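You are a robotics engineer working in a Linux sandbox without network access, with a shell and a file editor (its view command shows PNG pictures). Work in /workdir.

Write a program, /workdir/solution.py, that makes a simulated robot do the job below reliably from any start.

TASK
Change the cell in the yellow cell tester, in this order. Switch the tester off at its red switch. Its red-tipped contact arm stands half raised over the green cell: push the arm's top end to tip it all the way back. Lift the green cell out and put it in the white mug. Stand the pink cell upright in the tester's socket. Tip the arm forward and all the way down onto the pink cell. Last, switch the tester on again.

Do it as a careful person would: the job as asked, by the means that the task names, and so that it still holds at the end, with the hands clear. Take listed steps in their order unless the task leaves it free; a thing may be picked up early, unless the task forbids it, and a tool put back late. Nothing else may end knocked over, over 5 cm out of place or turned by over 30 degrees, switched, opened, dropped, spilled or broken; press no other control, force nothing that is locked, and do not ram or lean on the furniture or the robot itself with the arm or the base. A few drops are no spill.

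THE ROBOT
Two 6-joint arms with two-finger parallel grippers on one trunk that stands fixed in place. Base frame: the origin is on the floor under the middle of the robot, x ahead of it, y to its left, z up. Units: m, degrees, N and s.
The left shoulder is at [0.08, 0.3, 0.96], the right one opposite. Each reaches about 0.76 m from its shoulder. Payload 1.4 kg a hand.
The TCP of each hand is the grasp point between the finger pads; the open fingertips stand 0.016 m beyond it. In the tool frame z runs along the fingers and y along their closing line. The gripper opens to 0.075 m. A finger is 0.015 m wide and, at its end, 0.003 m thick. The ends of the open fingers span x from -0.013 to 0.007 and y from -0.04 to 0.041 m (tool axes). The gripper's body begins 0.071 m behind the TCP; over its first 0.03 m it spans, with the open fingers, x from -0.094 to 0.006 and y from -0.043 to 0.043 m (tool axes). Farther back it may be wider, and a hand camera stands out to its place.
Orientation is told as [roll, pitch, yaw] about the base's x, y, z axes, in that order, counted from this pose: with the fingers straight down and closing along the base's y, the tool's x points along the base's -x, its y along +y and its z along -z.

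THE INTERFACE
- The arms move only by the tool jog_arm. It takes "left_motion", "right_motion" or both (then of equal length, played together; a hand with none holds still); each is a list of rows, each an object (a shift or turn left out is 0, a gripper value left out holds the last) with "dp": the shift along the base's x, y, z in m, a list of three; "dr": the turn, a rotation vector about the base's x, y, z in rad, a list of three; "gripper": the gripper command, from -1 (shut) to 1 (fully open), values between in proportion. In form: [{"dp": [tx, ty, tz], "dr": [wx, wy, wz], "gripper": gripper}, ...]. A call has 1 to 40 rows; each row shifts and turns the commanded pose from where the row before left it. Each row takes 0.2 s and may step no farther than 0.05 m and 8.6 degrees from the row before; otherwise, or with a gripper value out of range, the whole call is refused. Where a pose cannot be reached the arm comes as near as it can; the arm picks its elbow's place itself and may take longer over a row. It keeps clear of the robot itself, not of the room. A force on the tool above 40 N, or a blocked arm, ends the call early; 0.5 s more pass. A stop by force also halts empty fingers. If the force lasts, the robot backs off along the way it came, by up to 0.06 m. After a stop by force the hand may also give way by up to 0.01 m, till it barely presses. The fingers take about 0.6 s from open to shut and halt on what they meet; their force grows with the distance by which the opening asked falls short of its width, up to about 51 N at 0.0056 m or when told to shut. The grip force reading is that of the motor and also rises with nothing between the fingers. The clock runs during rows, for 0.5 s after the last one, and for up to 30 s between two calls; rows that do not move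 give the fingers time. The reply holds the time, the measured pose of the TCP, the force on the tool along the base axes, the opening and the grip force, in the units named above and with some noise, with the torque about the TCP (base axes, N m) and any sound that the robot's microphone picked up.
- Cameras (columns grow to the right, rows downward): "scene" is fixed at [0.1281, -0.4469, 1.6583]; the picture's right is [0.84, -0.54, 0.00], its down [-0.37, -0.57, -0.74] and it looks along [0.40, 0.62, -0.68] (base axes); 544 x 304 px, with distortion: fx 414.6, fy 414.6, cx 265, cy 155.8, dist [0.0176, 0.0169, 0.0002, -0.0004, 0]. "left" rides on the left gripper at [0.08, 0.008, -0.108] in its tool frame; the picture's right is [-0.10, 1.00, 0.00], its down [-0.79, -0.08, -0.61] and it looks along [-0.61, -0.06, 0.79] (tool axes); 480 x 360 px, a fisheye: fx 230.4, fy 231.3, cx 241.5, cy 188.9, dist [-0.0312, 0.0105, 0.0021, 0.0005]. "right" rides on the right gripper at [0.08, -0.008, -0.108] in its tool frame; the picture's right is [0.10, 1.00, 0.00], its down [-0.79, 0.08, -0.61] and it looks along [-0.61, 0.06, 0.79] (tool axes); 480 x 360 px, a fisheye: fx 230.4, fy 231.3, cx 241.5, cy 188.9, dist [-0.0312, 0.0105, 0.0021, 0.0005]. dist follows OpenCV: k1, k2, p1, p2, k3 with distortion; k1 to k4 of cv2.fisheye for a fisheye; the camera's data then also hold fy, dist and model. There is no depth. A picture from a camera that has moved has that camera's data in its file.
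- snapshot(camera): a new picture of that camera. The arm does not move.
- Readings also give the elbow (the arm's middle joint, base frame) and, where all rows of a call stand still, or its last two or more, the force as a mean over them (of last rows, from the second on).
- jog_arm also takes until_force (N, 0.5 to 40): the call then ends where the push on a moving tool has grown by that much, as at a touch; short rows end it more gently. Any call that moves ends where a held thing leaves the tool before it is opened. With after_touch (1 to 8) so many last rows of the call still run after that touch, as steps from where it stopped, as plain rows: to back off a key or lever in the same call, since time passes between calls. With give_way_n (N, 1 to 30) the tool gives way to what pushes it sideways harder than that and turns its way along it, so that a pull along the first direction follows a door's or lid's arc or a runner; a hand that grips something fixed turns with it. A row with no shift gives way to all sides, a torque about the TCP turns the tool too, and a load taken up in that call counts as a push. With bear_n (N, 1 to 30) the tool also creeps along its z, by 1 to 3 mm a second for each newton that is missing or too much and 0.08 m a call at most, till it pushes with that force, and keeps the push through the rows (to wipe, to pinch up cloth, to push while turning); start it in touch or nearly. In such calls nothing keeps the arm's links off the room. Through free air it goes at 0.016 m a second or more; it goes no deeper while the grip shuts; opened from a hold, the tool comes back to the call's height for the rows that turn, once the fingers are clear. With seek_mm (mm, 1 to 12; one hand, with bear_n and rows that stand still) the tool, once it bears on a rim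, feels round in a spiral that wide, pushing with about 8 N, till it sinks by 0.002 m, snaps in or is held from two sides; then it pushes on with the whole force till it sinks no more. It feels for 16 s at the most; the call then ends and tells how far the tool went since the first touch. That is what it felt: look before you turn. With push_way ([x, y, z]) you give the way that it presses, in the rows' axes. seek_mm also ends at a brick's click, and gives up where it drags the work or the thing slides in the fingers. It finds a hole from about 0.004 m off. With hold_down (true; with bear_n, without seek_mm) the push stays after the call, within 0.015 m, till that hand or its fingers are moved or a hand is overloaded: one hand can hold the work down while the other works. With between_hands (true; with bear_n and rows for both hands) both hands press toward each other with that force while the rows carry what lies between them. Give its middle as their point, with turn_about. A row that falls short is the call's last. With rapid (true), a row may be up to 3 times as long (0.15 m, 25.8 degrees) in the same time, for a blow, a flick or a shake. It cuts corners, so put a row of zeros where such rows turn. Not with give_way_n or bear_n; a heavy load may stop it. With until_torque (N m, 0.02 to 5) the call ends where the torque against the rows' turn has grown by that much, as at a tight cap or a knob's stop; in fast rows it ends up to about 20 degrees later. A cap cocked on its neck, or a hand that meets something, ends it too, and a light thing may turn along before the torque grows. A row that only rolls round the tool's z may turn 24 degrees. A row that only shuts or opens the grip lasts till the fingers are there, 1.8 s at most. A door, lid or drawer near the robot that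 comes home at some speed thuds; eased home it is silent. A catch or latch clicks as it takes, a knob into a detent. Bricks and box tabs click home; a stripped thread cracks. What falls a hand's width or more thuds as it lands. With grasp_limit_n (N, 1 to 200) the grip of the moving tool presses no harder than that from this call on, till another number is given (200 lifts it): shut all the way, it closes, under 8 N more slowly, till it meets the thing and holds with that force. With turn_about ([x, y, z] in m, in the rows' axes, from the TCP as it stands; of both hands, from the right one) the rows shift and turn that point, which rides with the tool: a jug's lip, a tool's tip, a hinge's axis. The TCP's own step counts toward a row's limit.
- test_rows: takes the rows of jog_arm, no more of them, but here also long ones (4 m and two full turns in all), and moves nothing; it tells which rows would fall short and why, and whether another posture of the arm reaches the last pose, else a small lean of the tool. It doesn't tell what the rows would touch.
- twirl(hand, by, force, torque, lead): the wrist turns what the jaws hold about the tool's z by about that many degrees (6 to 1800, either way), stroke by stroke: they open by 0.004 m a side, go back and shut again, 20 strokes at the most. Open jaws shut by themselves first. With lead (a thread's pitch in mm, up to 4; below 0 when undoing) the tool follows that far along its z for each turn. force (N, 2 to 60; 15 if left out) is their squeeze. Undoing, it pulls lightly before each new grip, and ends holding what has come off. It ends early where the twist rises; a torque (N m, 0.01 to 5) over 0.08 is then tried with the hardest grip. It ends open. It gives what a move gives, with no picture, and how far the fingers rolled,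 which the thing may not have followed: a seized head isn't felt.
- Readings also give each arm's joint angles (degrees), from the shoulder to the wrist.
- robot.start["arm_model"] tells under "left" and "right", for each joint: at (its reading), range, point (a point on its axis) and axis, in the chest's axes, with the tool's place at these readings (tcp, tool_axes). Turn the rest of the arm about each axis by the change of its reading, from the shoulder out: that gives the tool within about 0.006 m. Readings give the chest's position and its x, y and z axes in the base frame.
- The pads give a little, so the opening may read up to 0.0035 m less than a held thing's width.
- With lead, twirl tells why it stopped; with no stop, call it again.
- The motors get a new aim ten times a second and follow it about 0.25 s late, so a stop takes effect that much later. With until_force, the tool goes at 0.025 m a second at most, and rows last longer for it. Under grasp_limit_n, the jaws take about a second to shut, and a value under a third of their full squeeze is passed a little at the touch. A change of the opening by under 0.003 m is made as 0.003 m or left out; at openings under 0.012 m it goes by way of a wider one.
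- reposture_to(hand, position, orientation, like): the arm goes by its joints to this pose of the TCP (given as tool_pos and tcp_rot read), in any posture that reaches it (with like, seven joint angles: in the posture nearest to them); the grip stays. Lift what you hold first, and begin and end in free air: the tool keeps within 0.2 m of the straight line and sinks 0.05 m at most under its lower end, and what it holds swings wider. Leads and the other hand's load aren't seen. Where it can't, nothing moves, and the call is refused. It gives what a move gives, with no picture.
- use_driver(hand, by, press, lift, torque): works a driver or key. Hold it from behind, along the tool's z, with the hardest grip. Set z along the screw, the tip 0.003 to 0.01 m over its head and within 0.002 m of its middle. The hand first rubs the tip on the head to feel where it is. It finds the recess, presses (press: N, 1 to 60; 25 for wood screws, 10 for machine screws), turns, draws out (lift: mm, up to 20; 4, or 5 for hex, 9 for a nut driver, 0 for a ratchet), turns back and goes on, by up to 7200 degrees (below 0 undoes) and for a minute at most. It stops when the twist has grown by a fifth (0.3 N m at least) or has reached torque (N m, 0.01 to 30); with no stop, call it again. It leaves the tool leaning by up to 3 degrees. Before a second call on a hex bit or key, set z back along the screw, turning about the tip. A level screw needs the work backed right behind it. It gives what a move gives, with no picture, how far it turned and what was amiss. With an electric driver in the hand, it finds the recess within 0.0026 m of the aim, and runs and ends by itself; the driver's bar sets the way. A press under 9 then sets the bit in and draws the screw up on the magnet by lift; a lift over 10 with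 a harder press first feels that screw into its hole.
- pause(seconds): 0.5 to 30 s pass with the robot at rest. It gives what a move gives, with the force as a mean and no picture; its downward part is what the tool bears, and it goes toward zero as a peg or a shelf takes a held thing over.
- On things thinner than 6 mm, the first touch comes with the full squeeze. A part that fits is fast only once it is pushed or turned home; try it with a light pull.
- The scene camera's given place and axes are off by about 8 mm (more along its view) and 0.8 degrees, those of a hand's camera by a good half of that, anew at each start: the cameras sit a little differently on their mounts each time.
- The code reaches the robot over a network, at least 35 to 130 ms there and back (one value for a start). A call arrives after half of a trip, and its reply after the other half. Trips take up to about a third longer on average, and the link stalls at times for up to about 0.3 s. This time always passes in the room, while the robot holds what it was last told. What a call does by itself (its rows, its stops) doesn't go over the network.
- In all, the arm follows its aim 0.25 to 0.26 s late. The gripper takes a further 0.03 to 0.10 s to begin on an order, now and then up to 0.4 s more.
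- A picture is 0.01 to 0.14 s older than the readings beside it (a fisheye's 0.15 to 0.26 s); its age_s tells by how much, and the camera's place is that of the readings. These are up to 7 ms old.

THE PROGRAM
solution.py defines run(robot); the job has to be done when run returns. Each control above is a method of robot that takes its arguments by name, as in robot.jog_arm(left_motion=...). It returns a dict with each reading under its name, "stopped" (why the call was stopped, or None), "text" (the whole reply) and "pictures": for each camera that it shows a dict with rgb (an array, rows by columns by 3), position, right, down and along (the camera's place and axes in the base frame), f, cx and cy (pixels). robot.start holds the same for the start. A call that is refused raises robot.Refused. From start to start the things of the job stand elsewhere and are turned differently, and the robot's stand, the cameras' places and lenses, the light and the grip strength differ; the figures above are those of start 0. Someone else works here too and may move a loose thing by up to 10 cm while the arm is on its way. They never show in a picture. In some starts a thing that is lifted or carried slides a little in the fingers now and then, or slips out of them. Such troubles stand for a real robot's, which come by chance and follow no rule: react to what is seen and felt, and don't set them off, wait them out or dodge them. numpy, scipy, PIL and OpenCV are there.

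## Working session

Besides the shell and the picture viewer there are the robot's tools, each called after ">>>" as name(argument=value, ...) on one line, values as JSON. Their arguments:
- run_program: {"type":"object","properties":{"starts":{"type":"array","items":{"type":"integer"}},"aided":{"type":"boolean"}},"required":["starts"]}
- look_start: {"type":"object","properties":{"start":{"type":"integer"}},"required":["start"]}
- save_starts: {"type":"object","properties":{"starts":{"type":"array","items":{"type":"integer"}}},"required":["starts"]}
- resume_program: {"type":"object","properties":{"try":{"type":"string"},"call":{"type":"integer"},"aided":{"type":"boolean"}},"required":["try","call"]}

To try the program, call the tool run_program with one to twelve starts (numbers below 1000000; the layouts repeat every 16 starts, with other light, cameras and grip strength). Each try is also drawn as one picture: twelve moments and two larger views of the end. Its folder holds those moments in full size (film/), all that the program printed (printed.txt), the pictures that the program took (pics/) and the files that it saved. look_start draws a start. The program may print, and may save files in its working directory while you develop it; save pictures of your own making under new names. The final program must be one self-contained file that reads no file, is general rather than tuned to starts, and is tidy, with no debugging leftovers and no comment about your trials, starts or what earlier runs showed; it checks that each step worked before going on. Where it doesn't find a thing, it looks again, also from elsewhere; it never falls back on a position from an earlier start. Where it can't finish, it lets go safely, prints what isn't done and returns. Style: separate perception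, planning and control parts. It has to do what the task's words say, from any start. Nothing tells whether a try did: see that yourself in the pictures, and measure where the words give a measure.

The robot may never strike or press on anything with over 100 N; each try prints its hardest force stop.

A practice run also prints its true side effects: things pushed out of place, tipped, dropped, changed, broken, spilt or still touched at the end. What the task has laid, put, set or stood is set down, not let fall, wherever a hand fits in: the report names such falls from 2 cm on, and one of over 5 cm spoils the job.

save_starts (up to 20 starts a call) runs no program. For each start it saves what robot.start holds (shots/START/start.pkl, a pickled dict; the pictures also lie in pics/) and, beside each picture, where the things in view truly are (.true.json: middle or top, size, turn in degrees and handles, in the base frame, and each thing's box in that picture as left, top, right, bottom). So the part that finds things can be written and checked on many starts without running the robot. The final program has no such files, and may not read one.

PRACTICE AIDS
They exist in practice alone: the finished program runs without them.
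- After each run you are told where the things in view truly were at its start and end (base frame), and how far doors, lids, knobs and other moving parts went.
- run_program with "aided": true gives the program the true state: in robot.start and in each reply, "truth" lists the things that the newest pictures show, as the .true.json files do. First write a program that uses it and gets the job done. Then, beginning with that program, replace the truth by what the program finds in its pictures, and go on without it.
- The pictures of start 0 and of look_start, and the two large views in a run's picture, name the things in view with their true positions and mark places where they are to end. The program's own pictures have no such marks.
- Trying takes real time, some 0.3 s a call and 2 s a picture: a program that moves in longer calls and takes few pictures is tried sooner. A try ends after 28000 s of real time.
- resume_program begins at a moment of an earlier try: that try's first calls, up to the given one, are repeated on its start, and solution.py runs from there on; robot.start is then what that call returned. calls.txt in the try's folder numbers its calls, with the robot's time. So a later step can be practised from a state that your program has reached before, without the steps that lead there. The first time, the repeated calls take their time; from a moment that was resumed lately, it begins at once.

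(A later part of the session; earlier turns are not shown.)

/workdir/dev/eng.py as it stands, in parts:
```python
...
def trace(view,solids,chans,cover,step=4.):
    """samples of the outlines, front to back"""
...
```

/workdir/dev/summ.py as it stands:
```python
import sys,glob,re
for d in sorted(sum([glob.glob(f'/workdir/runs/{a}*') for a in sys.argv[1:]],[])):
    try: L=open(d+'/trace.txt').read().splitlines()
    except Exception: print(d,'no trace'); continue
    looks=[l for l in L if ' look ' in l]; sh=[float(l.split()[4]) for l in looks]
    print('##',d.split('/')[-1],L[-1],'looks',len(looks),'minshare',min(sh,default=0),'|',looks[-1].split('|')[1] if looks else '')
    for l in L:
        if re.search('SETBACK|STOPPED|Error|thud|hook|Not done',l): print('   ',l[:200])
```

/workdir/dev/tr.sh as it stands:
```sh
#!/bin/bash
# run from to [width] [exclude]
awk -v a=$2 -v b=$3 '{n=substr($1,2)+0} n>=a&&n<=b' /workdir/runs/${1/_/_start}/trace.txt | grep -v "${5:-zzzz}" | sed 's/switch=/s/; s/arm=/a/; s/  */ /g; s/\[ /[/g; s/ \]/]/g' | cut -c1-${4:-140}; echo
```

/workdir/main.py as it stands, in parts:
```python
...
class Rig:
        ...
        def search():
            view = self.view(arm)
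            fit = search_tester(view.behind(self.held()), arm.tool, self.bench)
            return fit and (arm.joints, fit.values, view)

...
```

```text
truly, at the start (base frame, m): cell tester power switch middle [0.556, 0.011, 0.914], turned to 44.0 degrees (shut 0.0, open 44.0); cell tester contact arm middle [0.644, -0.03, 1.004], turned to 44.9 degrees (shut 0.0, open 100.0); lithium cell middle [0.63, -0.03, 0.943], turned 0.0 degrees; blank mug middle [0.615, -0.178, 0.907], turned 0.0 degrees; lithium cell middle [0.55, 0.223, 0.893], turned -79.0 degrees; cell tester socket top [0.63, -0.03, 0.91], turned -90.0 degrees; memory stick middle [0.556, -0.249, 0.864], turned -80.0 degrees; memory stick middle [0.537, -0.185, 0.864], turned -74.0 degrees; lithium cell middle [0.55, 0.16, 0.893], turned 0.0 degrees; brass nozzle middle [0.54, -0.5, 0.869], turned 0.0 degrees; unprogrammed circuit board middle [0.56, 0.48, 0.866], turned -83.0 degrees; cell charger power switch middle [0.687, 0.244, 0.905], turned to -0.0 degrees (shut 0.0, open 44.0); programming jig start button middle [0.679, 0.41, 0.9], slid to -0.0 (shut 0.0, open 0.004); pasted circuit board middle [0.56, 0.58, 0.866], turned -90.0 degrees; ball bearing middle [0.54, -0.6, 0.865], turned 0.0 degrees; cell tester middle [0.607, -0.03, 0.918], turned -90.0 degrees
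truly, at the end (base frame, m): cell tester power switch middle [0.556, 0.011, 0.914], turned to 44.0 degrees (shut 0.0, open 44.0); cell tester contact arm middle [0.635, -0.03, 0.982], turned to 0.3 degrees (shut 0.0, open 100.0); lithium cell middle [0.61, -0.16, 0.897], turned 9.0 degrees; blank mug middle [0.615, -0.178, 0.907], turned 0.0 degrees; lithium cell middle [0.631, -0.029, 0.943], turned -100.0 degrees; cell tester socket top [0.63, -0.03, 0.91], turned -90.0 degrees; lithium cell middle [0.55, 0.16, 0.893], turned 0.0 degrees; memory stick middle [0.556, -0.249, 0.864], turned -80.0 degrees; memory stick middle [0.537, -0.185, 0.864], turned -74.0 degrees; cell charger power switch middle [0.687, 0.244, 0.905], turned to -0.0 degrees (shut 0.0, open 44.0); file dock start button middle [0.674, -0.284, 0.9], slid to -0.0 (shut 0.0, open 0.004); unprogrammed circuit board middle [0.56, 0.48, 0.866], turned -83.0 degrees; programming jig start button middle [0.679, 0.41, 0.9], slid to -0.0 (shut 0.0, open 0.004); cell tester middle [0.607, -0.03, 0.918], turned -90.0 degrees; brass nozzle middle [0.54, -0.5, 0.869], turned 0.0 degrees; cell charger middle [0.757, 0.2, 0.918], turned -90.0 degrees
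truly, parts that move: cell tester power switch turns from 0 (shut) to 44 (open) degrees: 44 at the start, -0 to 44 on the way, 44 at the end; cell tester contact arm turns from 0 (shut) to 100 (open) degrees: 44.9 at the start, 0.1 to 100 on the way, 0.3 at the end; cell charger power switch turns from 0 (shut) to 44 (open) degrees: -0 at the start, -0 to -0 on the way, -0 at the end; programming jig start button slides from 0 (shut) to 4 (open) mm: -0 at the start, -0 to -0 on the way, -0 at the end; cell charger left contact arm turns from 0 (shut) to 100 (open) degrees: 100 at the start, 100 to 100 on the way, 100 at the end; file dock start button slides from 0 (shut) to 4 (open) mm: -0 at the start, -0 to -0 on the way, -0 at the end; electronics bench second drawer slides from 0 (shut) to 340 (open) mm: 0 at the start, 0 to 0 on the way, 0 at the end; cell charger right contact arm turns from 0 (shut) to 100 (open) degrees: 100 at the start, 100 to 100 on the way, 100 at the end

start 44036: the program ran to its end; ended at 305 s after 154 calls; force stops 0; side effects: none; picture: runs/024_start44036/film.png
truly, at the start (base frame, m): cell tester power switch middle [0.556, 0.011, 0.914], turned to 44.0 degrees (shut 0.0, open 44.0); cell tester contact arm middle [0.644, -0.03, 1.004], turned to 44.9 degrees (shut 0.0, open 100.0); lithium cell middle [0.63, -0.03, 0.943], turned 0.0 degrees; blank mug middle [0.615, -0.178, 0.907], turned 0.0 degrees; lithium cell middle [0.512, 0.211, 0.893], turned 141.0 degrees; cell tester socket top [0.63, -0.03, 0.91], turned -90.0 degrees; memory stick middle [0.556, -0.249, 0.864], turned -80.0 degrees; memory stick middle [0.537, -0.185, 0.864], turned -74.0 degrees; lithium cell middle [0.55,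 0.16, 0.893], turned 0.0 degrees; unprogrammed circuit board middle [0.56, 0.48, 0.866], turned -83.0 degrees; brass nozzle middle [0.54, -0.5, 0.869], turned 0.0 degrees; file dock start button middle [0.674, -0.284, 0.9], slid to -0.0 (shut 0.0, open 0.004); cell charger power switch middle [0.687, 0.244, 0.905], turned to -0.0 degrees (shut 0.0, open 44.0); programming jig start button middle [0.679, 0.41, 0.9], slid to -0.0 (shut 0.0, open 0.004); pasted circuit board middle [0.56, 0.58, 0.866], turned -90.0 degrees; ball bearing middle [0.54, -0.6, 0.865], turned 0.0 degrees
truly, at the end (base frame, m): cell tester power switch middle [0.556, 0.011, 0.914], turned to 44.0 degrees (shut 0.0, open 44.0); cell tester contact arm middle [0.635, -0.03, 0.982], turned to 0.3 degrees (shut 0.0, open 100.0); lithium cell middle [0.623, -0.17, 0.897], turned 4.0 degrees; blank mug middle [0.617, -0.192, 0.907], turned 18.0 degrees; lithium cell middle [0.631, -0.03, 0.943], turned 121.0 degrees; cell tester socket top [0.63, -0.03, 0.91], turned -90.0 degrees; lithium cell middle [0.55, 0.16, 0.893], turned 0.0 degrees; memory stick middle [0.537, -0.185, 0.864], turned -74.0 degrees; memory stick middle [0.556, -0.249, 0.864], turned -80.0 degrees; cell charger power switch middle [0.687, 0.244, 0.905], turned to -0.0 degrees (shut 0.0, open 44.0); file dock start button middle [0.674, -0.284, 0.9], slid to -0.0 (shut 0.0, open 0.004); unprogrammed circuit board middle [0.56, 0.48, 0.866], turned -83.0 degrees; programming jig start button middle [0.679, 0.41, 0.9], slid to -0.0 (shut 0.0, open 0.004); cell tester middle [0.607, -0.03, 0.918], turned -90.0 degrees; brass nozzle middle [0.54, -0.5, 0.869], turned 0.0 degrees; cell charger middle [0.757, 0.2, 0.918], turned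 -90.0 degrees
truly, parts that move: cell tester power switch turns from 0 (shut) to 44 (open) degrees: 44 at the start, -0 to 44 on the way, 44 at the end; cell tester contact arm turns from 0 (shut) to 100 (open) degrees: 44.9 at the start, 0.3 to 100 on the way, 0.3 at the end; file dock start button slides from 0 (shut) to 4 (open) mm: -0 at the start, -0 to -0 on the way, -0 at the end; cell charger power switch turns from 0 (shut) to 44 (open) degrees: -0 at the start, -0 to -0 on the way, -0 at the end; programming jig start button slides from 0 (shut) to 4 (open) mm: -0 at the start, -0 to -0 on the way, -0 at the end; electronics bench second drawer slides from 0 (shut) to 340 (open) mm: 0 at the start, 0 to 0 on the way, 0 at the end; cell charger right contact arm turns from 0 (shut) to 100 (open) degrees: 100 at the start, 100 to 100 on the way, 100 at the end; cell charger left contact arm turns from 0 (shut) to 100 (open) degrees: 100 at the start, 100 to 100 on the way, 100 at the end

start 45037: the program ran to its end; ended at 268 s after 134 calls; force stops 0; side effects: none; picture: runs/024_start45037/film.png
truly, at the start (base frame, m): cell tester power switch middle [0.556, 0.011, 0.914], turned to 44.0 degrees (shut 0.0, open 44.0); cell tester contact arm middle [0.644, -0.03, 1.004], turned to 44.9 degrees (shut 0.0, open 100.0); lithium cell middle [0.63, -0.03, 0.943], turned 0.0 degrees; blank mug middle [0.615, -0.178, 0.907], turned 0.0 degrees; lithium cell middle [0.571, 0.25, 0.893], turned -165.0 degrees; cell tester socket top [0.63, -0.03, 0.91], turned -90.0 degrees; memory stick middle [0.556, -0.249, 0.864], turned -80.0 degrees; memory stick middle [0.537, -0.185, 0.864], turned -74.0 degrees; lithium cell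 middle [0.55, 0.16, 0.893], turned 0.0 degrees; unprogrammed circuit board middle [0.56, 0.48, 0.866], turned -83.0 degrees; brass nozzle middle [0.54, -0.5, 0.869], turned 0.0 degrees; cell charger power switch middle [0.687, 0.244, 0.905], turned to -0.0 degrees (shut 0.0, open 44.0); programming jig start button middle [0.679, 0.41, 0.9], slid to -0.0 (shut 0.0, open 0.004); pasted circuit board middle [0.56, 0.58, 0.866], turned -90.0 degrees; ball bearing middle [0.54, -0.6, 0.865], turned 0.0 degrees; cell tester middle [0.607, -0.03, 0.918], turned -90.0 degrees
truly, at the end (base frame, m): cell tester power switch middle [0.557, 0.011, 0.914], turned to 44.0 degrees (shut 0.0, open 44.0); cell tester contact arm middle [0.636, -0.03, 0.982], turned to 0.3 degrees (shut 0.0, open 100.0); blank mug middle [0.615, -0.178, 0.907], turned 0.0 degrees; lithium cell middle [0.633, -0.03, 0.943], turned 171.0 degrees; cell tester socket top [0.631, -0.03, 0.91], turned -90.0 degrees; lithium cell middle [0.55, 0.16, 0.893], turned 0.0 degrees; memory stick middle [0.556, -0.249, 0.864], turned -80.0 degrees; memory stick middle [0.537, -0.185, 0.864], turned -74.0 degrees; file dock start button middle [0.674, -0.284, 0.9], slid to -0.0 (shut 0.0, open 0.004); cell charger power switch middle [0.687, 0.244, 0.905], turned to -0.0 degrees (shut 0.0, open 44.0); unprogrammed circuit board middle [0.56, 0.48, 0.866], turned -83.0 degrees; programming jig start button middle [0.679, 0.41, 0.9], slid to -0.0 (shut 0.0, open 0.004); brass nozzle middle [0.54, -0.5, 0.869], turned 0.0 degrees; cell tester middle [0.608, -0.03, 0.918], turned -90.0 degrees; cell charger middle [0.757, 0.2, 0.918], turned -90.0 degrees; cell charger left contact arm middle [0.828, 0.245, 1.014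], turned to 100.0 degrees (shut 0.0, open 100.0)
truly, parts that move: cell tester power switch turns from 0 (shut) to 44 (open) degrees: 44 at the start, -0 to 44 on the way, 44 at the end; cell tester contact arm turns from 0 (shut) to 100 (open) degrees: 44.9 at the start, 0.1 to 100 on the way, 0.3 at the end; cell charger power switch turns from 0 (shut) to 44 (open) degrees: -0 at the start, -0 to -0 on the way, -0 at the end; programming jig start button slides from 0 (shut) to 4 (open) mm: -0 at the start, -0 to -0 on the way, -0 at the end; cell charger left contact arm turns from 0 (shut) to 100 (open) degrees: 100 at the start, 100 to 100 on the way, 100 at the end; file dock start button slides from 0 (shut) to 4 (open) mm: -0 at the start, -0 to -0 on the way, -0 at the end; electronics bench second drawer slides from 0 (shut) to 340 (open) mm: 0 at the start, 0 to 0 on the way, 0 at the end; cell charger right contact arm turns from 0 (shut) to 100 (open) degrees: 100 at the start, 100 to 100 on the way, 100 at the end

start 46038: the program ran to its end; ended at 273 s after 141 calls; force stops 0; side effects: none; picture: runs/024_start46038/film.png
truly, at the start (base frame, m): cell tester power switch middle [0.556, 0.011, 0.914], turned to 44.0 degrees (shut 0.0, open 44.0); cell tester contact arm middle [0.644, -0.03, 1.004], turned to 44.9 degrees (shut 0.0, open 100.0); lithium cell middle [0.63, -0.03, 0.943], turned 0.0 degrees; blank mug middle [0.615, -0.178, 0.907], turned 0.0 degrees; lithium cell middle [0.488, 0.051, 0.893], turned 90.0 degrees; cell tester socket top [0.63, -0.03, 0.91], turned -90.0 degrees; memory stick middle [0.556, -0.249, 0.864], turned -80.0 degrees; memory stick middle [0.537, -0.185, 0.864],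 turned -74.0 degrees; lithium cell middle [0.55, 0.16, 0.893], turned 0.0 degrees; brass nozzle middle [0.54, -0.5, 0.869], turned 0.0 degrees; unprogrammed circuit board middle [0.56, 0.48, 0.866], turned -83.0 degrees; file dock start button middle [0.674, -0.284, 0.9], slid to -0.0 (shut 0.0, open 0.004); cell charger power switch middle [0.687, 0.244, 0.905], turned to -0.0 degrees (shut 0.0, open 44.0); programming jig start button middle [0.679, 0.41, 0.9], slid to -0.0 (shut 0.0, open 0.004); pasted circuit board middle [0.56, 0.58, 0.866], turned -90.0 degrees; ball bearing middle [0.54, -0.6, 0.865], turned 0.0 degrees
truly, at the end (base frame, m): cell tester power switch middle [0.557, 0.012, 0.914], turned to 44.0 degrees (shut 0.0, open 44.0); cell tester contact arm middle [0.636, -0.03, 0.982], turned to 0.3 degrees (shut 0.0, open 100.0); lithium cell middle [0.61, -0.159, 0.897], turned -2.0 degrees; blank mug middle [0.615, -0.178, 0.907], turned 0.0 degrees; lithium cell middle [0.631, -0.03, 0.943], turned 76.0 degrees; cell tester socket top [0.631, -0.03, 0.91], turned -91.0 degrees; lithium cell middle [0.55, 0.16, 0.893], turned 0.0 degrees; memory stick middle [0.556, -0.249, 0.864], turned -80.0 degrees; memory stick middle [0.537, -0.185, 0.864], turned -74.0 degrees; file dock start button middle [0.674, -0.284, 0.9], slid to -0.0 (shut 0.0, open 0.004); cell charger power switch middle [0.687, 0.244, 0.905], turned to -0.0 degrees (shut 0.0, open 44.0); unprogrammed circuit board middle [0.56, 0.48, 0.866], turned -83.0 degrees; programming jig start button middle [0.679, 0.41, 0.9], slid to -0.0 (shut 0.0, open 0.004); cell tester middle [0.608, -0.03, 0.918], turned -91.0 degrees; brass nozzle middle [0.54, -0.5, 0.869], turned 0.0 degrees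; cell charger middle [0.757, 0.2, 0.918], turned -90.0 degrees
truly, parts that move: cell tester power switch turns from 0 (shut) to 44 (open) degrees: 44 at the start, 0 to 44 on the way, 44 at the end; cell tester contact arm turns from 0 (shut) to 100 (open) degrees: 44.9 at the start, 0.1 to 100 on the way, 0.3 at the end; file dock start button slides from 0 (shut) to 4 (open) mm: -0 at the start, -0 to -0 on the way, -0 at the end; cell charger power switch turns from 0 (shut) to 44 (open) degrees: -0 at the start, -0 to -0 on the way, -0 at the end; programming jig start button slides from 0 (shut) to 4 (open) mm: -0 at the start, -0 to -0 on the way, -0 at the end; electronics bench second drawer slides from 0 (shut) to 340 (open) mm: 0 at the start, 0 to 0 on the way, 0 at the end; cell charger right contact arm turns from 0 (shut) to 100 (open) degrees: 100 at the start, 100 to 100 on the way, 100 at the end; cell charger left contact arm turns from 0 (shut) to 100 (open) degrees: 100 at the start, 100 to 100 on the way, 100 at the end

start 47039: the program ran to its end; ended at 288 s after 146 calls; force stops 0; side effects: none; picture: runs/024_start47039/film.png
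truly, at the start (base frame, m): cell tester power switch middle [0.556, 0.061, 0.914], turned to 44.0 degrees (shut 0.0, open 44.0); cell tester contact arm middle [0.644, 0.02, 1.004], turned to 44.9 degrees (shut 0.0, open 100.0); lithium cell middle [0.63, 0.02, 0.943], turned 0.0 degrees; blank mug middle [0.615, -0.128, 0.907], turned 0.0 degrees; lithium cell middle [0.517, 0.17, 0.893], turned 123.0 degrees; cell tester socket top [0.63, 0.02, 0.91], turned -90.0 degrees; lithium cell middle [0.55, 0.21, 0.893], turned 0.0 degrees; memory stick middle [0.556, -0.199, 0.864], turned -80.0 degrees; memory stick middle [0.537, -0.135, 0.864], turned -74.0 degrees; unprogrammed circuit board middle [0.56, 0.53, 0.866], turned -83.0 degrees; ball bearing middle [0.54, -0.55, 0.865], turned 0.0 degrees; file dock start button middle [0.674, -0.234, 0.9], slid to -0.0 (shut 0.0, open 0.004); cell charger power switch middle [0.687, 0.294, 0.905], turned to -0.0 degrees (shut 0.0, open 44.0); programming jig start button middle [0.679, 0.46, 0.9], slid to -0.0 (shut 0.0, open 0.004); cell tester middle [0.607, 0.02, 0.918], turned -90.0 degrees; electronics bench second drawer middle [0.642, 0.07, 0.746], slid to 0.0 (shut 0.0, open 0.34)
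truly, at the end (base frame, m): cell tester power switch middle [0.556, 0.061, 0.914], turned to 44.0 degrees (shut 0.0, open 44.0); cell tester contact arm middle [0.636, 0.02, 0.982], turned to 0.3 degrees (shut 0.0, open 100.0); blank mug middle [0.615, -0.128, 0.907], turned 0.0 degrees; lithium cell middle [0.631, 0.02, 0.943], turned 113.0 degrees; cell tester socket top [0.631, 0.02, 0.91], turned -90.0 degrees; lithium cell middle [0.55, 0.21, 0.893], turned 0.0 degrees; memory stick middle [0.556, -0.199, 0.864], turned -80.0 degrees; memory stick middle [0.537, -0.135, 0.864], turned -74.0 degrees; file dock start button middle [0.674, -0.234, 0.9], slid to -0.0 (shut 0.0, open 0.004); cell charger power switch middle [0.687, 0.294, 0.905], turned to -0.0 degrees (shut 0.0, open 44.0); brass nozzle middle [0.54, -0.45, 0.869], turned 0.0 degrees; cell tester middle [0.608, 0.02, 0.918], turned -90.0 degrees; programming jig start button middle [0.679, 0.46, 0.9], slid to -0.0 (shut 0.0, open 0.004); unprogrammed circuit board middle [0.56, 0.53, 0.866], turned -83.0 degrees; cell charger middle [0.757, 0.25, 0.918], turned -90.0 degrees; ball bearing middle [0.54, -0.55, 0.865], turned 0.0 degrees
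truly, parts that move: cell tester power switch turns from 0 (shut) to 44 (open) degrees: 44 at the start, -0 to 44 on the way, 44 at the end; cell tester contact arm turns from 0 (shut) to 100 (open) degrees: 44.9 at the start, 0.1 to 100 on the way, 0.3 at the end; file dock start button slides from 0 (shut) to 4 (open) mm: -0 at the start, -0 to -0 on the way, -0 at the end; cell charger power switch turns from 0 (shut) to 44 (open) degrees: -0 at the start, -0 to -0 on the way, -0 at the end; programming jig start button slides from 0 (shut) to 4 (open) mm: -0 at the start, -0 to -0 on the way, -0 at the end; electronics bench second drawer slides from 0 (shut) to 340 (open) mm: 0 at the start, 0 to 0 on the way, 0 at the end; cell charger right contact arm turns from 0 (shut) to 100 (open) degrees: 100 at the start, 100 to 100 on the way, 100 at the end; cell charger left contact arm turns from 0 (shut) to 100 (open) degrees: 100 at the start, 100 to 100 on the way, 100 at the end

start 48040: the program ran to its end; ended at 277 s after 141 calls; force stops 0; side effects: none; picture: runs/024_start48040/film.png
truly, at the start (base frame, m): cell tester power switch middle [0.556, 0.011, 0.914], turned to 44.0 degrees (shut 0.0, open 44.0); cell tester contact arm middle [0.644, -0.03, 1.004], turned to 44.9 degrees (shut 0.0, open 100.0); lithium cell middle [0.63, -0.03, 0.943], turned 0.0 degrees; blank mug middle [0.615, -0.178, 0.907], turned 0.0 degrees; lithium cell middle [0.598, 0.106, 0.893], turned 123.0 degrees; cell tester socket top [0.63, -0.03, 0.91], turned -90.0 degrees; memory stick middle [0.556, -0.249, 0.864], turned -80.0 degrees; memory stick middle [0.537, -0.185, 0.864], turned -74.0 degrees; lithium cell middle [0.55,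 0.16, 0.893], turned 0.0 degrees; brass nozzle middle [0.54, -0.5, 0.869], turned 0.0 degrees; unprogrammed circuit board middle [0.56, 0.48, 0.866], turned -83.0 degrees; file dock start button middle [0.674, -0.284, 0.9], slid to -0.0 (shut 0.0, open 0.004); cell charger power switch middle [0.687, 0.244, 0.905], turned to -0.0 degrees (shut 0.0, open 44.0); programming jig start button middle [0.679, 0.41, 0.9], slid to -0.0 (shut 0.0, open 0.004); pasted circuit board middle [0.56, 0.58, 0.866], turned -90.0 degrees; ball bearing middle [0.54, -0.6, 0.865], turned 0.0 degrees
truly, at the end (base frame, m): cell tester power switch middle [0.556, 0.011, 0.914], turned to 44.0 degrees (shut 0.0, open 44.0); cell tester contact arm middle [0.635, -0.03, 0.982], turned to 0.3 degrees (shut 0.0, open 100.0); lithium cell middle [0.623, -0.155, 0.896], turned 5.0 degrees; blank mug middle [0.614, -0.178, 0.907], turned 0.0 degrees; lithium cell middle [0.631, -0.03, 0.943], turned 110.0 degrees; cell tester socket top [0.631, -0.03, 0.91], turned -90.0 degrees; lithium cell middle [0.55, 0.16, 0.893], turned 0.0 degrees; memory stick middle [0.556, -0.249, 0.864], turned -80.0 degrees; memory stick middle [0.537, -0.185, 0.864], turned -74.0 degrees; cell charger power switch middle [0.687, 0.244, 0.905], turned to -0.0 degrees (shut 0.0, open 44.0); file dock start button middle [0.674, -0.284, 0.9], slid to -0.0 (shut 0.0, open 0.004); unprogrammed circuit board middle [0.56, 0.48, 0.866], turned -83.0 degrees; programming jig start button middle [0.679, 0.41, 0.9], slid to -0.0 (shut 0.0, open 0.004); brass nozzle middle [0.54, -0.5, 0.869], turned 0.0 degrees; cell tester middle [0.608, -0.03, 0.918], turned -90.0 degrees; cell charger middle [0.757, 0.2, 0.918],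 turned -90.0 degrees
truly, parts that move: cell tester power switch turns from 0 (shut) to 44 (open) degrees: 44 at the start, -0 to 44 on the way, 44 at the end; cell tester contact arm turns from 0 (shut) to 100 (open) degrees: 44.9 at the start, 0.1 to 100 on the way, 0.3 at the end; file dock start button slides from 0 (shut) to 4 (open) mm: -0 at the start, -0 to -0 on the way, -0 at the end; cell charger power switch turns from 0 (shut) to 44 (open) degrees: -0 at the start, -0 to -0 on the way, -0 at the end; programming jig start button slides from 0 (shut) to 4 (open) mm: -0 at the start, -0 to -0 on the way, -0 at the end; electronics bench second drawer slides from 0 (shut) to 340 (open) mm: 0 at the start, 0 to 0 on the way, 0 at the end; cell charger right contact arm turns from 0 (shut) to 100 (open) degrees: 100 at the start, 100 to 100 on the way, 100 at the end; cell charger left contact arm turns from 0 (shut) to 100 (open) degrees: 100 at the start, 100 to 100 on the way, 100 at the end

start 49041: the program ran to its end; ended at 297 s after 149 calls; force stops 0; side effects: none; picture: runs/024_start49041/film.png
truly, at the start (base frame, m): cell tester power switch middle [0.556, 0.011, 0.914], turned to 44.0 degrees (shut 0.0, open 44.0); cell tester contact arm middle [0.644, -0.03, 1.004], turned to 44.9 degrees (shut 0.0, open 100.0); lithium cell middle [0.63, -0.03, 0.943], turned 0.0 degrees; blank mug middle [0.615, -0.178, 0.907], turned 0.0 degrees; lithium cell middle [0.598, 0.102, 0.893], turned 88.0 degrees; cell tester socket top [0.63, -0.03, 0.91], turned -90.0 degrees; memory stick middle [0.556, -0.249, 0.864], turned -80.0 degrees; memory stick middle [0.537, -0.185, 0.864], turned -74.0 degrees; lithium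 cell middle [0.55, 0.16, 0.893], turned 0.0 degrees; unprogrammed circuit board middle [0.56, 0.48, 0.866], turned -83.0 degrees; brass nozzle middle [0.54, -0.5, 0.869], turned 0.0 degrees; cell charger power switch middle [0.687, 0.244, 0.905], turned to -0.0 degrees (shut 0.0, open 44.0); programming jig start button middle [0.679, 0.41, 0.9], slid to -0.0 (shut 0.0, open 0.004); pasted circuit board middle [0.56, 0.58, 0.866], turned -90.0 degrees; ball bearing middle [0.54, -0.6, 0.865], turned 0.0 degrees; cell tester middle [0.607, -0.03, 0.918], turned -90.0 degrees
truly, at the end (base frame, m): cell tester power switch middle [0.557, 0.012, 0.914], turned to 44.0 degrees (shut 0.0, open 44.0); cell tester contact arm middle [0.636, -0.03, 0.982], turned to 0.3 degrees (shut 0.0, open 100.0); lithium cell middle [0.624, -0.157, 0.896], turned 13.0 degrees; blank mug middle [0.615, -0.178, 0.907], turned 0.0 degrees; lithium cell middle [0.63, -0.03, 0.943], turned 77.0 degrees; cell tester socket top [0.631, -0.03, 0.91], turned -91.0 degrees; lithium cell middle [0.55, 0.16, 0.893], turned 0.0 degrees; memory stick middle [0.556, -0.249, 0.864], turned -80.0 degrees; memory stick middle [0.537, -0.185, 0.864], turned -74.0 degrees; file dock start button middle [0.674, -0.284, 0.9], slid to -0.0 (shut 0.0, open 0.004); cell charger power switch middle [0.687, 0.244, 0.905], turned to -0.0 degrees (shut 0.0, open 44.0); brass nozzle middle [0.54, -0.5, 0.869], turned 0.0 degrees; cell tester middle [0.608, -0.03, 0.918], turned -91.0 degrees; unprogrammed circuit board middle [0.56, 0.48, 0.866], turned -83.0 degrees; programming jig start button middle [0.679, 0.41, 0.9], slid to -0.0 (shut 0.0, open 0.004); cell charger middle [0.757, 0.2, 0.918], turned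 -90.0 degrees
truly, parts that move: cell tester power switch turns from 0 (shut) to 44 (open) degrees: 44 at the start, -0 to 44 on the way, 44 at the end; cell tester contact arm turns from 0 (shut) to 100 (open) degrees: 44.9 at the start, 0.1 to 100 on the way, 0.3 at the end; cell charger power switch turns from 0 (shut) to 44 (open) degrees: -0 at the start, -0 to -0 on the way, -0 at the end; programming jig start button slides from 0 (shut) to 4 (open) mm: -0 at the start, -0 to -0 on the way, -0 at the end; cell charger left contact arm turns from 0 (shut) to 100 (open) degrees: 100 at the start, 100 to 100 on the way, 100 at the end; file dock start button slides from 0 (shut) to 4 (open) mm: -0 at the start, -0 to -0 on the way, -0 at the end; electronics bench second drawer slides from 0 (shut) to 340 (open) mm: 0 at the start, 0 to 0 on the way, 0 at the end; cell charger right contact arm turns from 0 (shut) to 100 (open) degrees: 100 at the start, 100 to 100 on the way, 100 at the end

start 50042: the program ran to its end; ended at 304 s after 146 calls; force stops 0; side effects: none; picture: runs/024_start50042/film.png
truly, at the start (base frame, m): cell tester power switch middle [0.606, 0.111, 0.914], turned to 44.0 degrees (shut 0.0, open 44.0); cell tester contact arm middle [0.694, 0.07, 1.004], turned to 44.9 degrees (shut 0.0, open 100.0); lithium cell middle [0.68, 0.07, 0.943], turned 0.0 degrees; blank mug middle [0.665, -0.078, 0.907], turned 0.0 degrees; lithium cell middle [0.575, 0.345, 0.893], turned -86.0 degrees; cell tester socket top [0.68, 0.07, 0.91], turned -90.0 degrees; lithium cell middle [0.6, 0.26, 0.893], turned 0.0 degrees; brass nozzle middle [0.59, -0.4, 0.869], turned 0.0 degrees; memory stick middle [0.606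, -0.149, 0.864], turned -80.0 degrees; ball bearing middle [0.59, -0.5, 0.865], turned 0.0 degrees; memory stick middle [0.587, -0.085, 0.864], turned -74.0 degrees; cell charger power switch middle [0.737, 0.344, 0.905], turned to -0.0 degrees (shut 0.0, open 44.0); file dock start button middle [0.724, -0.184, 0.9], slid to -0.0 (shut 0.0, open 0.004); cell tester middle [0.657, 0.07, 0.918], turned -90.0 degrees; unprogrammed circuit board middle [0.61, 0.58, 0.866], turned -83.0 degrees; electronics bench second drawer middle [0.692, 0.12, 0.746], slid to 0.0 (shut 0.0, open 0.34)
truly, at the end (base frame, m): cell tester power switch middle [0.607, 0.112, 0.914], turned to 44.0 degrees (shut 0.0, open 44.0); cell tester contact arm middle [0.686, 0.07, 0.982], turned to 0.3 degrees (shut 0.0, open 100.0); blank mug middle [0.664, -0.078, 0.907], turned -1.0 degrees; lithium cell middle [0.68, 0.069, 0.943], turned -114.0 degrees; cell tester socket top [0.681, 0.07, 0.91], turned -91.0 degrees; lithium cell middle [0.6, 0.26, 0.893], turned 0.0 degrees; memory stick middle [0.606, -0.149, 0.864], turned -80.0 degrees; brass nozzle middle [0.59, -0.4, 0.869], turned 0.0 degrees; memory stick middle [0.587, -0.085, 0.864], turned -74.0 degrees; file dock start button middle [0.724, -0.184, 0.9], slid to -0.0 (shut 0.0, open 0.004); cell tester middle [0.658, 0.07, 0.918], turned -91.0 degrees; ball bearing middle [0.59, -0.5, 0.865], turned 0.0 degrees; cell charger power switch middle [0.737, 0.344, 0.905], turned to -0.0 degrees (shut 0.0, open 44.0); coil winder bobbin middle [0.83, -0.356, 0.97], turned to -0.0 degrees (shut 0.0, open 360.0); cell charger middle [0.807, 0.3, 0.918], turned -90.0 degrees; programming jig start button middle [0.729, 0.511, 0.9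], slid to -0.0 (shut 0.0, open 0.004)
truly, parts that move: cell tester power switch turns from 0 (shut) to 44 (open) degrees: 44 at the start, 0 to 44 on the way, 44 at the end; cell tester contact arm turns from 0 (shut) to 100 (open) degrees: 44.9 at the start, 0.1 to 100 on the way, 0.3 at the end; cell charger power switch turns from 0 (shut) to 44 (open) degrees: -0 at the start, -0 to -0 on the way, -0 at the end; file dock start button slides from 0 (shut) to 4 (open) mm: -0 at the start, -0 to -0 on the way, -0 at the end; electronics bench second drawer slides from 0 (shut) to 340 (open) mm: 0 at the start, 0 to 0 on the way, 0 at the end; electronics bench third drawer slides from 0 (shut) to 340 (open) mm: 0 at the start, 0 to 0 on the way, 0 at the end; coil winder bobbin turns from 0 (shut) to 360 (open) degrees: -0 at the start, -0 to -0 on the way, -0 at the end; programming jig start button slides from 0 (shut) to 4 (open) mm: -0 at the start, -0 to -0 on the way, -0 at the end

start 51043: the program ran to its end; ended at 312 s after 170 calls; force stops 0; side effects: none; picture: runs/024_start51043/film.png
truly, at the start (base frame, m): cell tester power switch middle [0.556, 0.011, 0.914], turned to 44.0 degrees (shut 0.0, open 44.0); cell tester contact arm middle [0.644, -0.03, 1.004], turned to 44.9 degrees (shut 0.0, open 100.0); lithium cell middle [0.63, -0.03, 0.943], turned 0.0 degrees; blank mug middle [0.615, -0.178, 0.907], turned 0.0 degrees; lithium cell middle [0.607, 0.082, 0.893], turned 119.0 degrees; cell tester socket top [0.63, -0.03, 0.91], turned -90.0 degrees; memory stick middle [0.556, -0.249, 0.864], turned -80.0 degrees; memory stick middle [0.537, -0.185, 0.864], turned -74.0 degrees; lithium cell middle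 [0.55, 0.16, 0.893], turned 0.0 degrees; unprogrammed circuit board middle [0.56, 0.48, 0.866], turned -83.0 degrees; brass nozzle middle [0.54, -0.5, 0.869], turned 0.0 degrees; cell charger power switch middle [0.687, 0.244, 0.905], turned to -0.0 degrees (shut 0.0, open 44.0); programming jig start button middle [0.679, 0.41, 0.9], slid to -0.0 (shut 0.0, open 0.004); pasted circuit board middle [0.56, 0.58, 0.866], turned -90.0 degrees; ball bearing middle [0.54, -0.6, 0.865], turned 0.0 degrees; cell tester middle [0.607, -0.03, 0.918], turned -90.0 degrees
truly, at the end (base frame, m): cell tester power switch middle [0.556, 0.011, 0.914], turned to 44.0 degrees (shut 0.0, open 44.0); cell tester contact arm middle [0.635, -0.03, 0.982], turned to 0.3 degrees (shut 0.0, open 100.0); blank mug middle [0.614, -0.178, 0.907], turned -1.0 degrees; lithium cell middle [0.63, -0.03, 0.943], turned 111.0 degrees; cell tester socket top [0.63, -0.03, 0.91], turned -91.0 degrees; lithium cell middle [0.55, 0.16, 0.893], turned 0.0 degrees; memory stick middle [0.556, -0.249, 0.864], turned -80.0 degrees; memory stick middle [0.537, -0.185, 0.864], turned -74.0 degrees; file dock start button middle [0.674, -0.284, 0.9], slid to -0.0 (shut 0.0, open 0.004); cell charger power switch middle [0.687, 0.244, 0.905], turned to -0.0 degrees (shut 0.0, open 44.0); unprogrammed circuit board middle [0.56, 0.48, 0.866], turned -83.0 degrees; brass nozzle middle [0.54, -0.5, 0.869], turned 0.0 degrees; programming jig start button middle [0.679, 0.41, 0.9], slid to -0.0 (shut 0.0, open 0.004); cell tester middle [0.607, -0.03, 0.918], turned -91.0 degrees; cell charger middle [0.757, 0.2, 0.918], turned -90.0 degrees; cell charger left contact arm middle [0.828, 0.245, 1.014], turned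 to 100.0 degrees (shut 0.0, open 100.0)
truly, parts that move: cell tester power switch turns from 0 (shut) to 44 (open) degrees: 44 at the start, 0 to 44 on the way, 44 at the end; cell tester contact arm turns from 0 (shut) to 100 (open) degrees: 44.9 at the start, 0.1 to 100 on the way, 0.3 at the end; cell charger power switch turns from 0 (shut) to 44 (open) degrees: -0 at the start, -0 to -0 on the way, -0 at the end; programming jig start button slides from 0 (shut) to 4 (open) mm: -0 at the start, -0 to -0 on the way, -0 at the end; cell charger left contact arm turns from 0 (shut) to 100 (open) degrees: 100 at the start, 100 to 100 on the way, 100 at the end; file dock start button slides from 0 (shut) to 4 (open) mm: -0 at the start, -0 to -0 on the way, -0 at the end; coil winder bobbin turns from 0 (shut) to 360 (open) degrees: -0 at the start, -0 to -0 on the way, -0 at the end; electronics bench second drawer slides from 0 (shut) to 340 (open) mm: 0 at the start, 0 to 0 on the way, 0 at the end
```

```bash
cd /workdir && cp -r src dev/src_024; python3 dev/summ.py 024; grep -h "release" runs/024*/trace.txt | awk '{print $3,$5,$7}' | tr '\n' ';'; echo; python3 - <<'E'
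import glob,re
import numpy as np
for f in sorted(glob.glob('runs/024*/trace.txt')):
    out=[]
    for l in open(f):
        m=re.search(r'^\[(\d+)\] cell (\w+) .*moved \[([^\]]*)\]',l)
        if m:
            v=np.array(m.group(3).split(),float)
            if np.abs(v).max()>2.5: out.append((m.group(1),m.group(2),v.tolist()))
    if out: print(f.split('/')[1],out)
E
grep "survey" runs/024_start44036/trace.txt | cut -c1-200; dev/tr.sh 024_44036 36 70 150 "find blue\|find pink\|search"
```

```text
## 024_start10 [147] end 18:16:09 1015 s real 21 cpu looks 49 minshare 0.85 |  
## 024_start40032 [150] end 18:16:54 888 s real 20 cpu looks 47 minshare 0.0 |  
## 024_start42034 [147] end 18:16:46 890 s real 20 cpu looks 46 minshare 0.74 |  
## 024_start43035 [141] end 18:14:25 1038 s real 20 cpu looks 47 minshare 0.0 |  
## 024_start44036 [154] end 18:17:59 950 s real 23 cpu looks 49 minshare 0.0 |  
    [47] SETBACK the mug is not where it was
## 024_start45037 [134] end 18:14:14 1029 s real 22 cpu looks 44 minshare 0.75 |  
## 024_start46038 [141] end 18:14:06 1020 s real 20 cpu looks 44 minshare 0.0 |  
## 024_start47039 [146] end 18:14:51 1064 s real 19 cpu looks 45 minshare 0.8 |  
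## 024_start48040 [141] end 18:15:19 951 s real 20 cpu looks 47 minshare 0.0 |  
## 024_start49041 [149] end 18:16:06 1010 s real 21 cpu looks 50 minshare 0.82 |  
## 024_start50042 [146] end 18:16:03 997 s real 22 cpu looks 47 minshare 0.78 |  
## 024_start51043 [170] end 18:18:24 983 s real 24 cpu looks 58 minshare 0.0 |  
green 29.0 14.8;pink 50.5 18.3;green 18.5 11.2;pink 50.5 19.5;green 21.2 11.9;pink 50.9 18.8;green 18.9 11.7;pink 50.5 20.1;green 25.0 10.0;pink 50.5 20.3;green 6.1 2.2;pink 50.4 19.5;green 15.9 8.9;pink 50.6 19.8;green 18.9 11.2;pink 50.6 20.9;green 15.1 11.3;pink 50.7 20.2;green 16.8 14.4;pink 50.6 16.8;green 25.8 12.8;pink 51.2 18.1;green 15.1 11.2;pink 50.4 20.5;
024_start10 [('48', 'green', [-2.6, 0.0, 1.3])]
024_start44036 [('45', 'green', [3.0, -0.3, -1.7])]
024_start45037 [('43', 'green', [3.1, 0.7, -8.5])]
024_start46038 [('42', 'green', [-3.2, 0.1, -0.8]), ('44', 'green', [3.1, 1.3, -1.5])]
024_start49041 [('46', 'green', [0.7, -0.1, 3.4])]
[8] survey {'green': '[ 0.  0. 50.]', 'blue': '[-78.4 190.4  -0.1]', 'mug': '[ -14.7 -129.2   -0. ]', 'pink': '[-116.7  242.3    0.1]'} 24 | 
[20] survey {'green': '[ 0.  0. 50.]', 'blue': '[-79.2 190.1  -0.2]', 'mug': '[ -15.5 -129.5    0.4]', 'pink': '[-117.5  241.8    0.1]'} 25 | 
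[33] survey {'green': '[ 0.  0. 50.]', 'blue': '[-79.9 190.2  -0. ]', 'mug': '[ -14.4 -128.8   -0.4]', 'pink': '[-118.   241.7    0. ]'} 25 | 
[51] survey {'blue': '[-79.7 190.2   0. ]', 'pink': '[-117.4  241.4   -0.1]', 'mug': '[ -19.5 -144.4    0.2]'} 24 | 
[72] survey {'blue': '[-79.6 190.1  -0. ]', 'pink': '[-117.7  241.6    0.1]', 'mug': '[ -18.8 -144.2    0.2]'} 24 | 
[107] survey {'blue': '[-79.6 190.   -0.1]', 'mug': '[ -19.7 -144.7    0.6]', 'pink': '[ 0.  0. 50.]'} 27 | 
[137] survey {'blue': '[-79.6 190.   -0.1]', 'mug': '[ -20.3 -144.5    0.3]', 'pink': '[ 0.  0. 50.]'} 27 | 
[149] survey {'blue': '[-79.8 189.7   0. ]', 'mug': '[ -20.4 -144.6    0.6]', 'pink': '[ 0.  0. 50.]'} 27 | 
[36] look r 297 0.95 [-9.3 7.7 4.2] 4.1 | 
[37] slide r [0. 0. 104.] h5 p60 gap [1.5 3.8 0.4] 0.6 F[-5.2 -2.2 0.1]
[38] look r 403 0.95 [-0.6 -2.2 -0.7] 0.4 | 
[39] settle 1 gap [0.6 -0.1 -1.2] 1.2 F[-5.6 -2.7 -0.2]
[40] look r 411 0.97 [-0. -0.1 0.3] 0.2 | 
[41] grip r 0 0.017
[42] slide r [-0.5 1.2 150.9] h7 p60 gap [0.7 0.4 13.9] 1.5 F[-2. 0.1 -1.6]
[44] settle 2 gap [-2. -0.9 -3.] 1.2 F[9.8 5.2 3.2]
[45] look r 190 0.97 [-2.9 -1.5 0.5] 0.4 | 
[45] cell green [1. 0.9 98.7] tilt [-3.2 -0.6] moved [3. -0.3 -1.7]
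[46] travel r [-43.3 -128.1 176.9] h13 p55 gap [7.4 -4.4 18.] 2.8 F[-4.1 0.4 -4.1]
[47] look r 275 0.95 [3.5 -1. -10.9] 2.4 | 
[47] cell green [-51.8 -127.7 92.4] tilt [3.7 2.5] moved [0.3 0.1 -0.2]
[47] find mug None
[47] SETBACK the mug is not where it was
[48] slide r [-47.2 -124.7 218.] h13 p51 gap [0.6 0.5 -3.4] 0.4 F[-6. -2.2 -4.]
[49] travel r [-202.3 -216.2 230.1] h21 p43 gap [-2.1 1.5 -6.7] 1.5 F[3.2 0.5 2.2]
[49] grip l 0 0.0
[51] measure contact 99.6
[51] find mug None
[51] find mug [-19.5 -144.4 0.2] 48 0.98
[51] survey {'blue': '[-79.7 190.2 0.]', 'pink': '[-117.4 241.4 -0.1]', 'mug': '[-19.5 -144.4 0.2]'} 24 | 
[51] ===== put the green cell in the mug
[52] look r 142 0.96 [-0. 0.2 -0.5] 0.1 | 
[52] cell green [-200.2 -228.8 189.8] tilt [8.2 8.2] moved [-0.2 0.1 -0.]
[53] travel r [-46.3 -143.4 177.4] h13 p50 gap [0.4 1. -4.1] 0.3 F[-4.3 -2. -2.4]
[54] look r 214 0.96 [-3.5 2.5 1.5] 1.8 | 
[54] cell green [-58.6 -143.2 128.3] tilt [7. 0.7] moved [-1.8 -0.7 0.8]
[54] find mug [-19.4 -144.3 -0.1] 63 1.00
[55] slide r [-15.1 -142.8 163.8] h13 p50 gap [3.8 3.8 1.] 0.9 F[-6.7 -0.1 -3.4]
[56] look r 203 0.90 [-0.7 -0.5 -1.3] 0.3 | 
[56] cell green [-29.9 -150.1 107.5] tilt [9.1 2.4] moved [-1.3 -0.3 0.5]
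[56] find mug [-20. -144.6 0.] 73 0.97
[58] settle 2 gap [-1.5 0.8 -2.8] 0.8 F[-3. -1. -1.4]
[59] look r 183 0.88 [-0.3 -0.2 0.1] 0.0 | 
[59] cell green [-23.1 -146.4 112.1] tilt [8.3 1.8] moved [-0.2 -0.1 0.]
[59] find mug [-19.6 -144.4 -0.2] 68 0.99
[60] slide r [-9.8 -142.2 88.2] h13 p40 gap [-3.4 -0.3 -4.] 0.7 F[5.9 0.6 2.1]
[62] settle 2 gap [-0.1 0.2 1.2] 0.4 F[8.1 0.9 0.5]
[63] slide r [-9.8 -142.2 73.2] h13 p40 gap [-4.3 -1.3 -6.7] 1.4 F[-7.2 -1.8 -1.6]
[64] press 1 gap [-3.3 -0.8 -6.6] 1.2 F[1.2 0.4 0.8] along 6.6
[64] release green lowest 25.0 depth 10.0
[65] grip r 0.0219 0.0218
[66] slide r [-9.8 -142.2 133.2] h13 p50 gap [-5.4 -0.8 -3.] 1.4 F[4.6 1.7 0.9]
[67] travel r [40.8 -165.6 163.3] h12 p45 gap [-0.7 -0.8 -8.2] 1.2 F[-0.6 -0.1 -0.4]
[68] look r 0 0.00 [0. 0. 0.] 0.0 | 
[68] inmug True 8353 0.128
[69] travel r [-198. -217. 237.8] h21 p44 gap [-2.7 -1.2 -3.8] 1.0 F[2.9 0.7 1.3]
[69] grip l 0 0.0
[70] grip r 0 0.0
```

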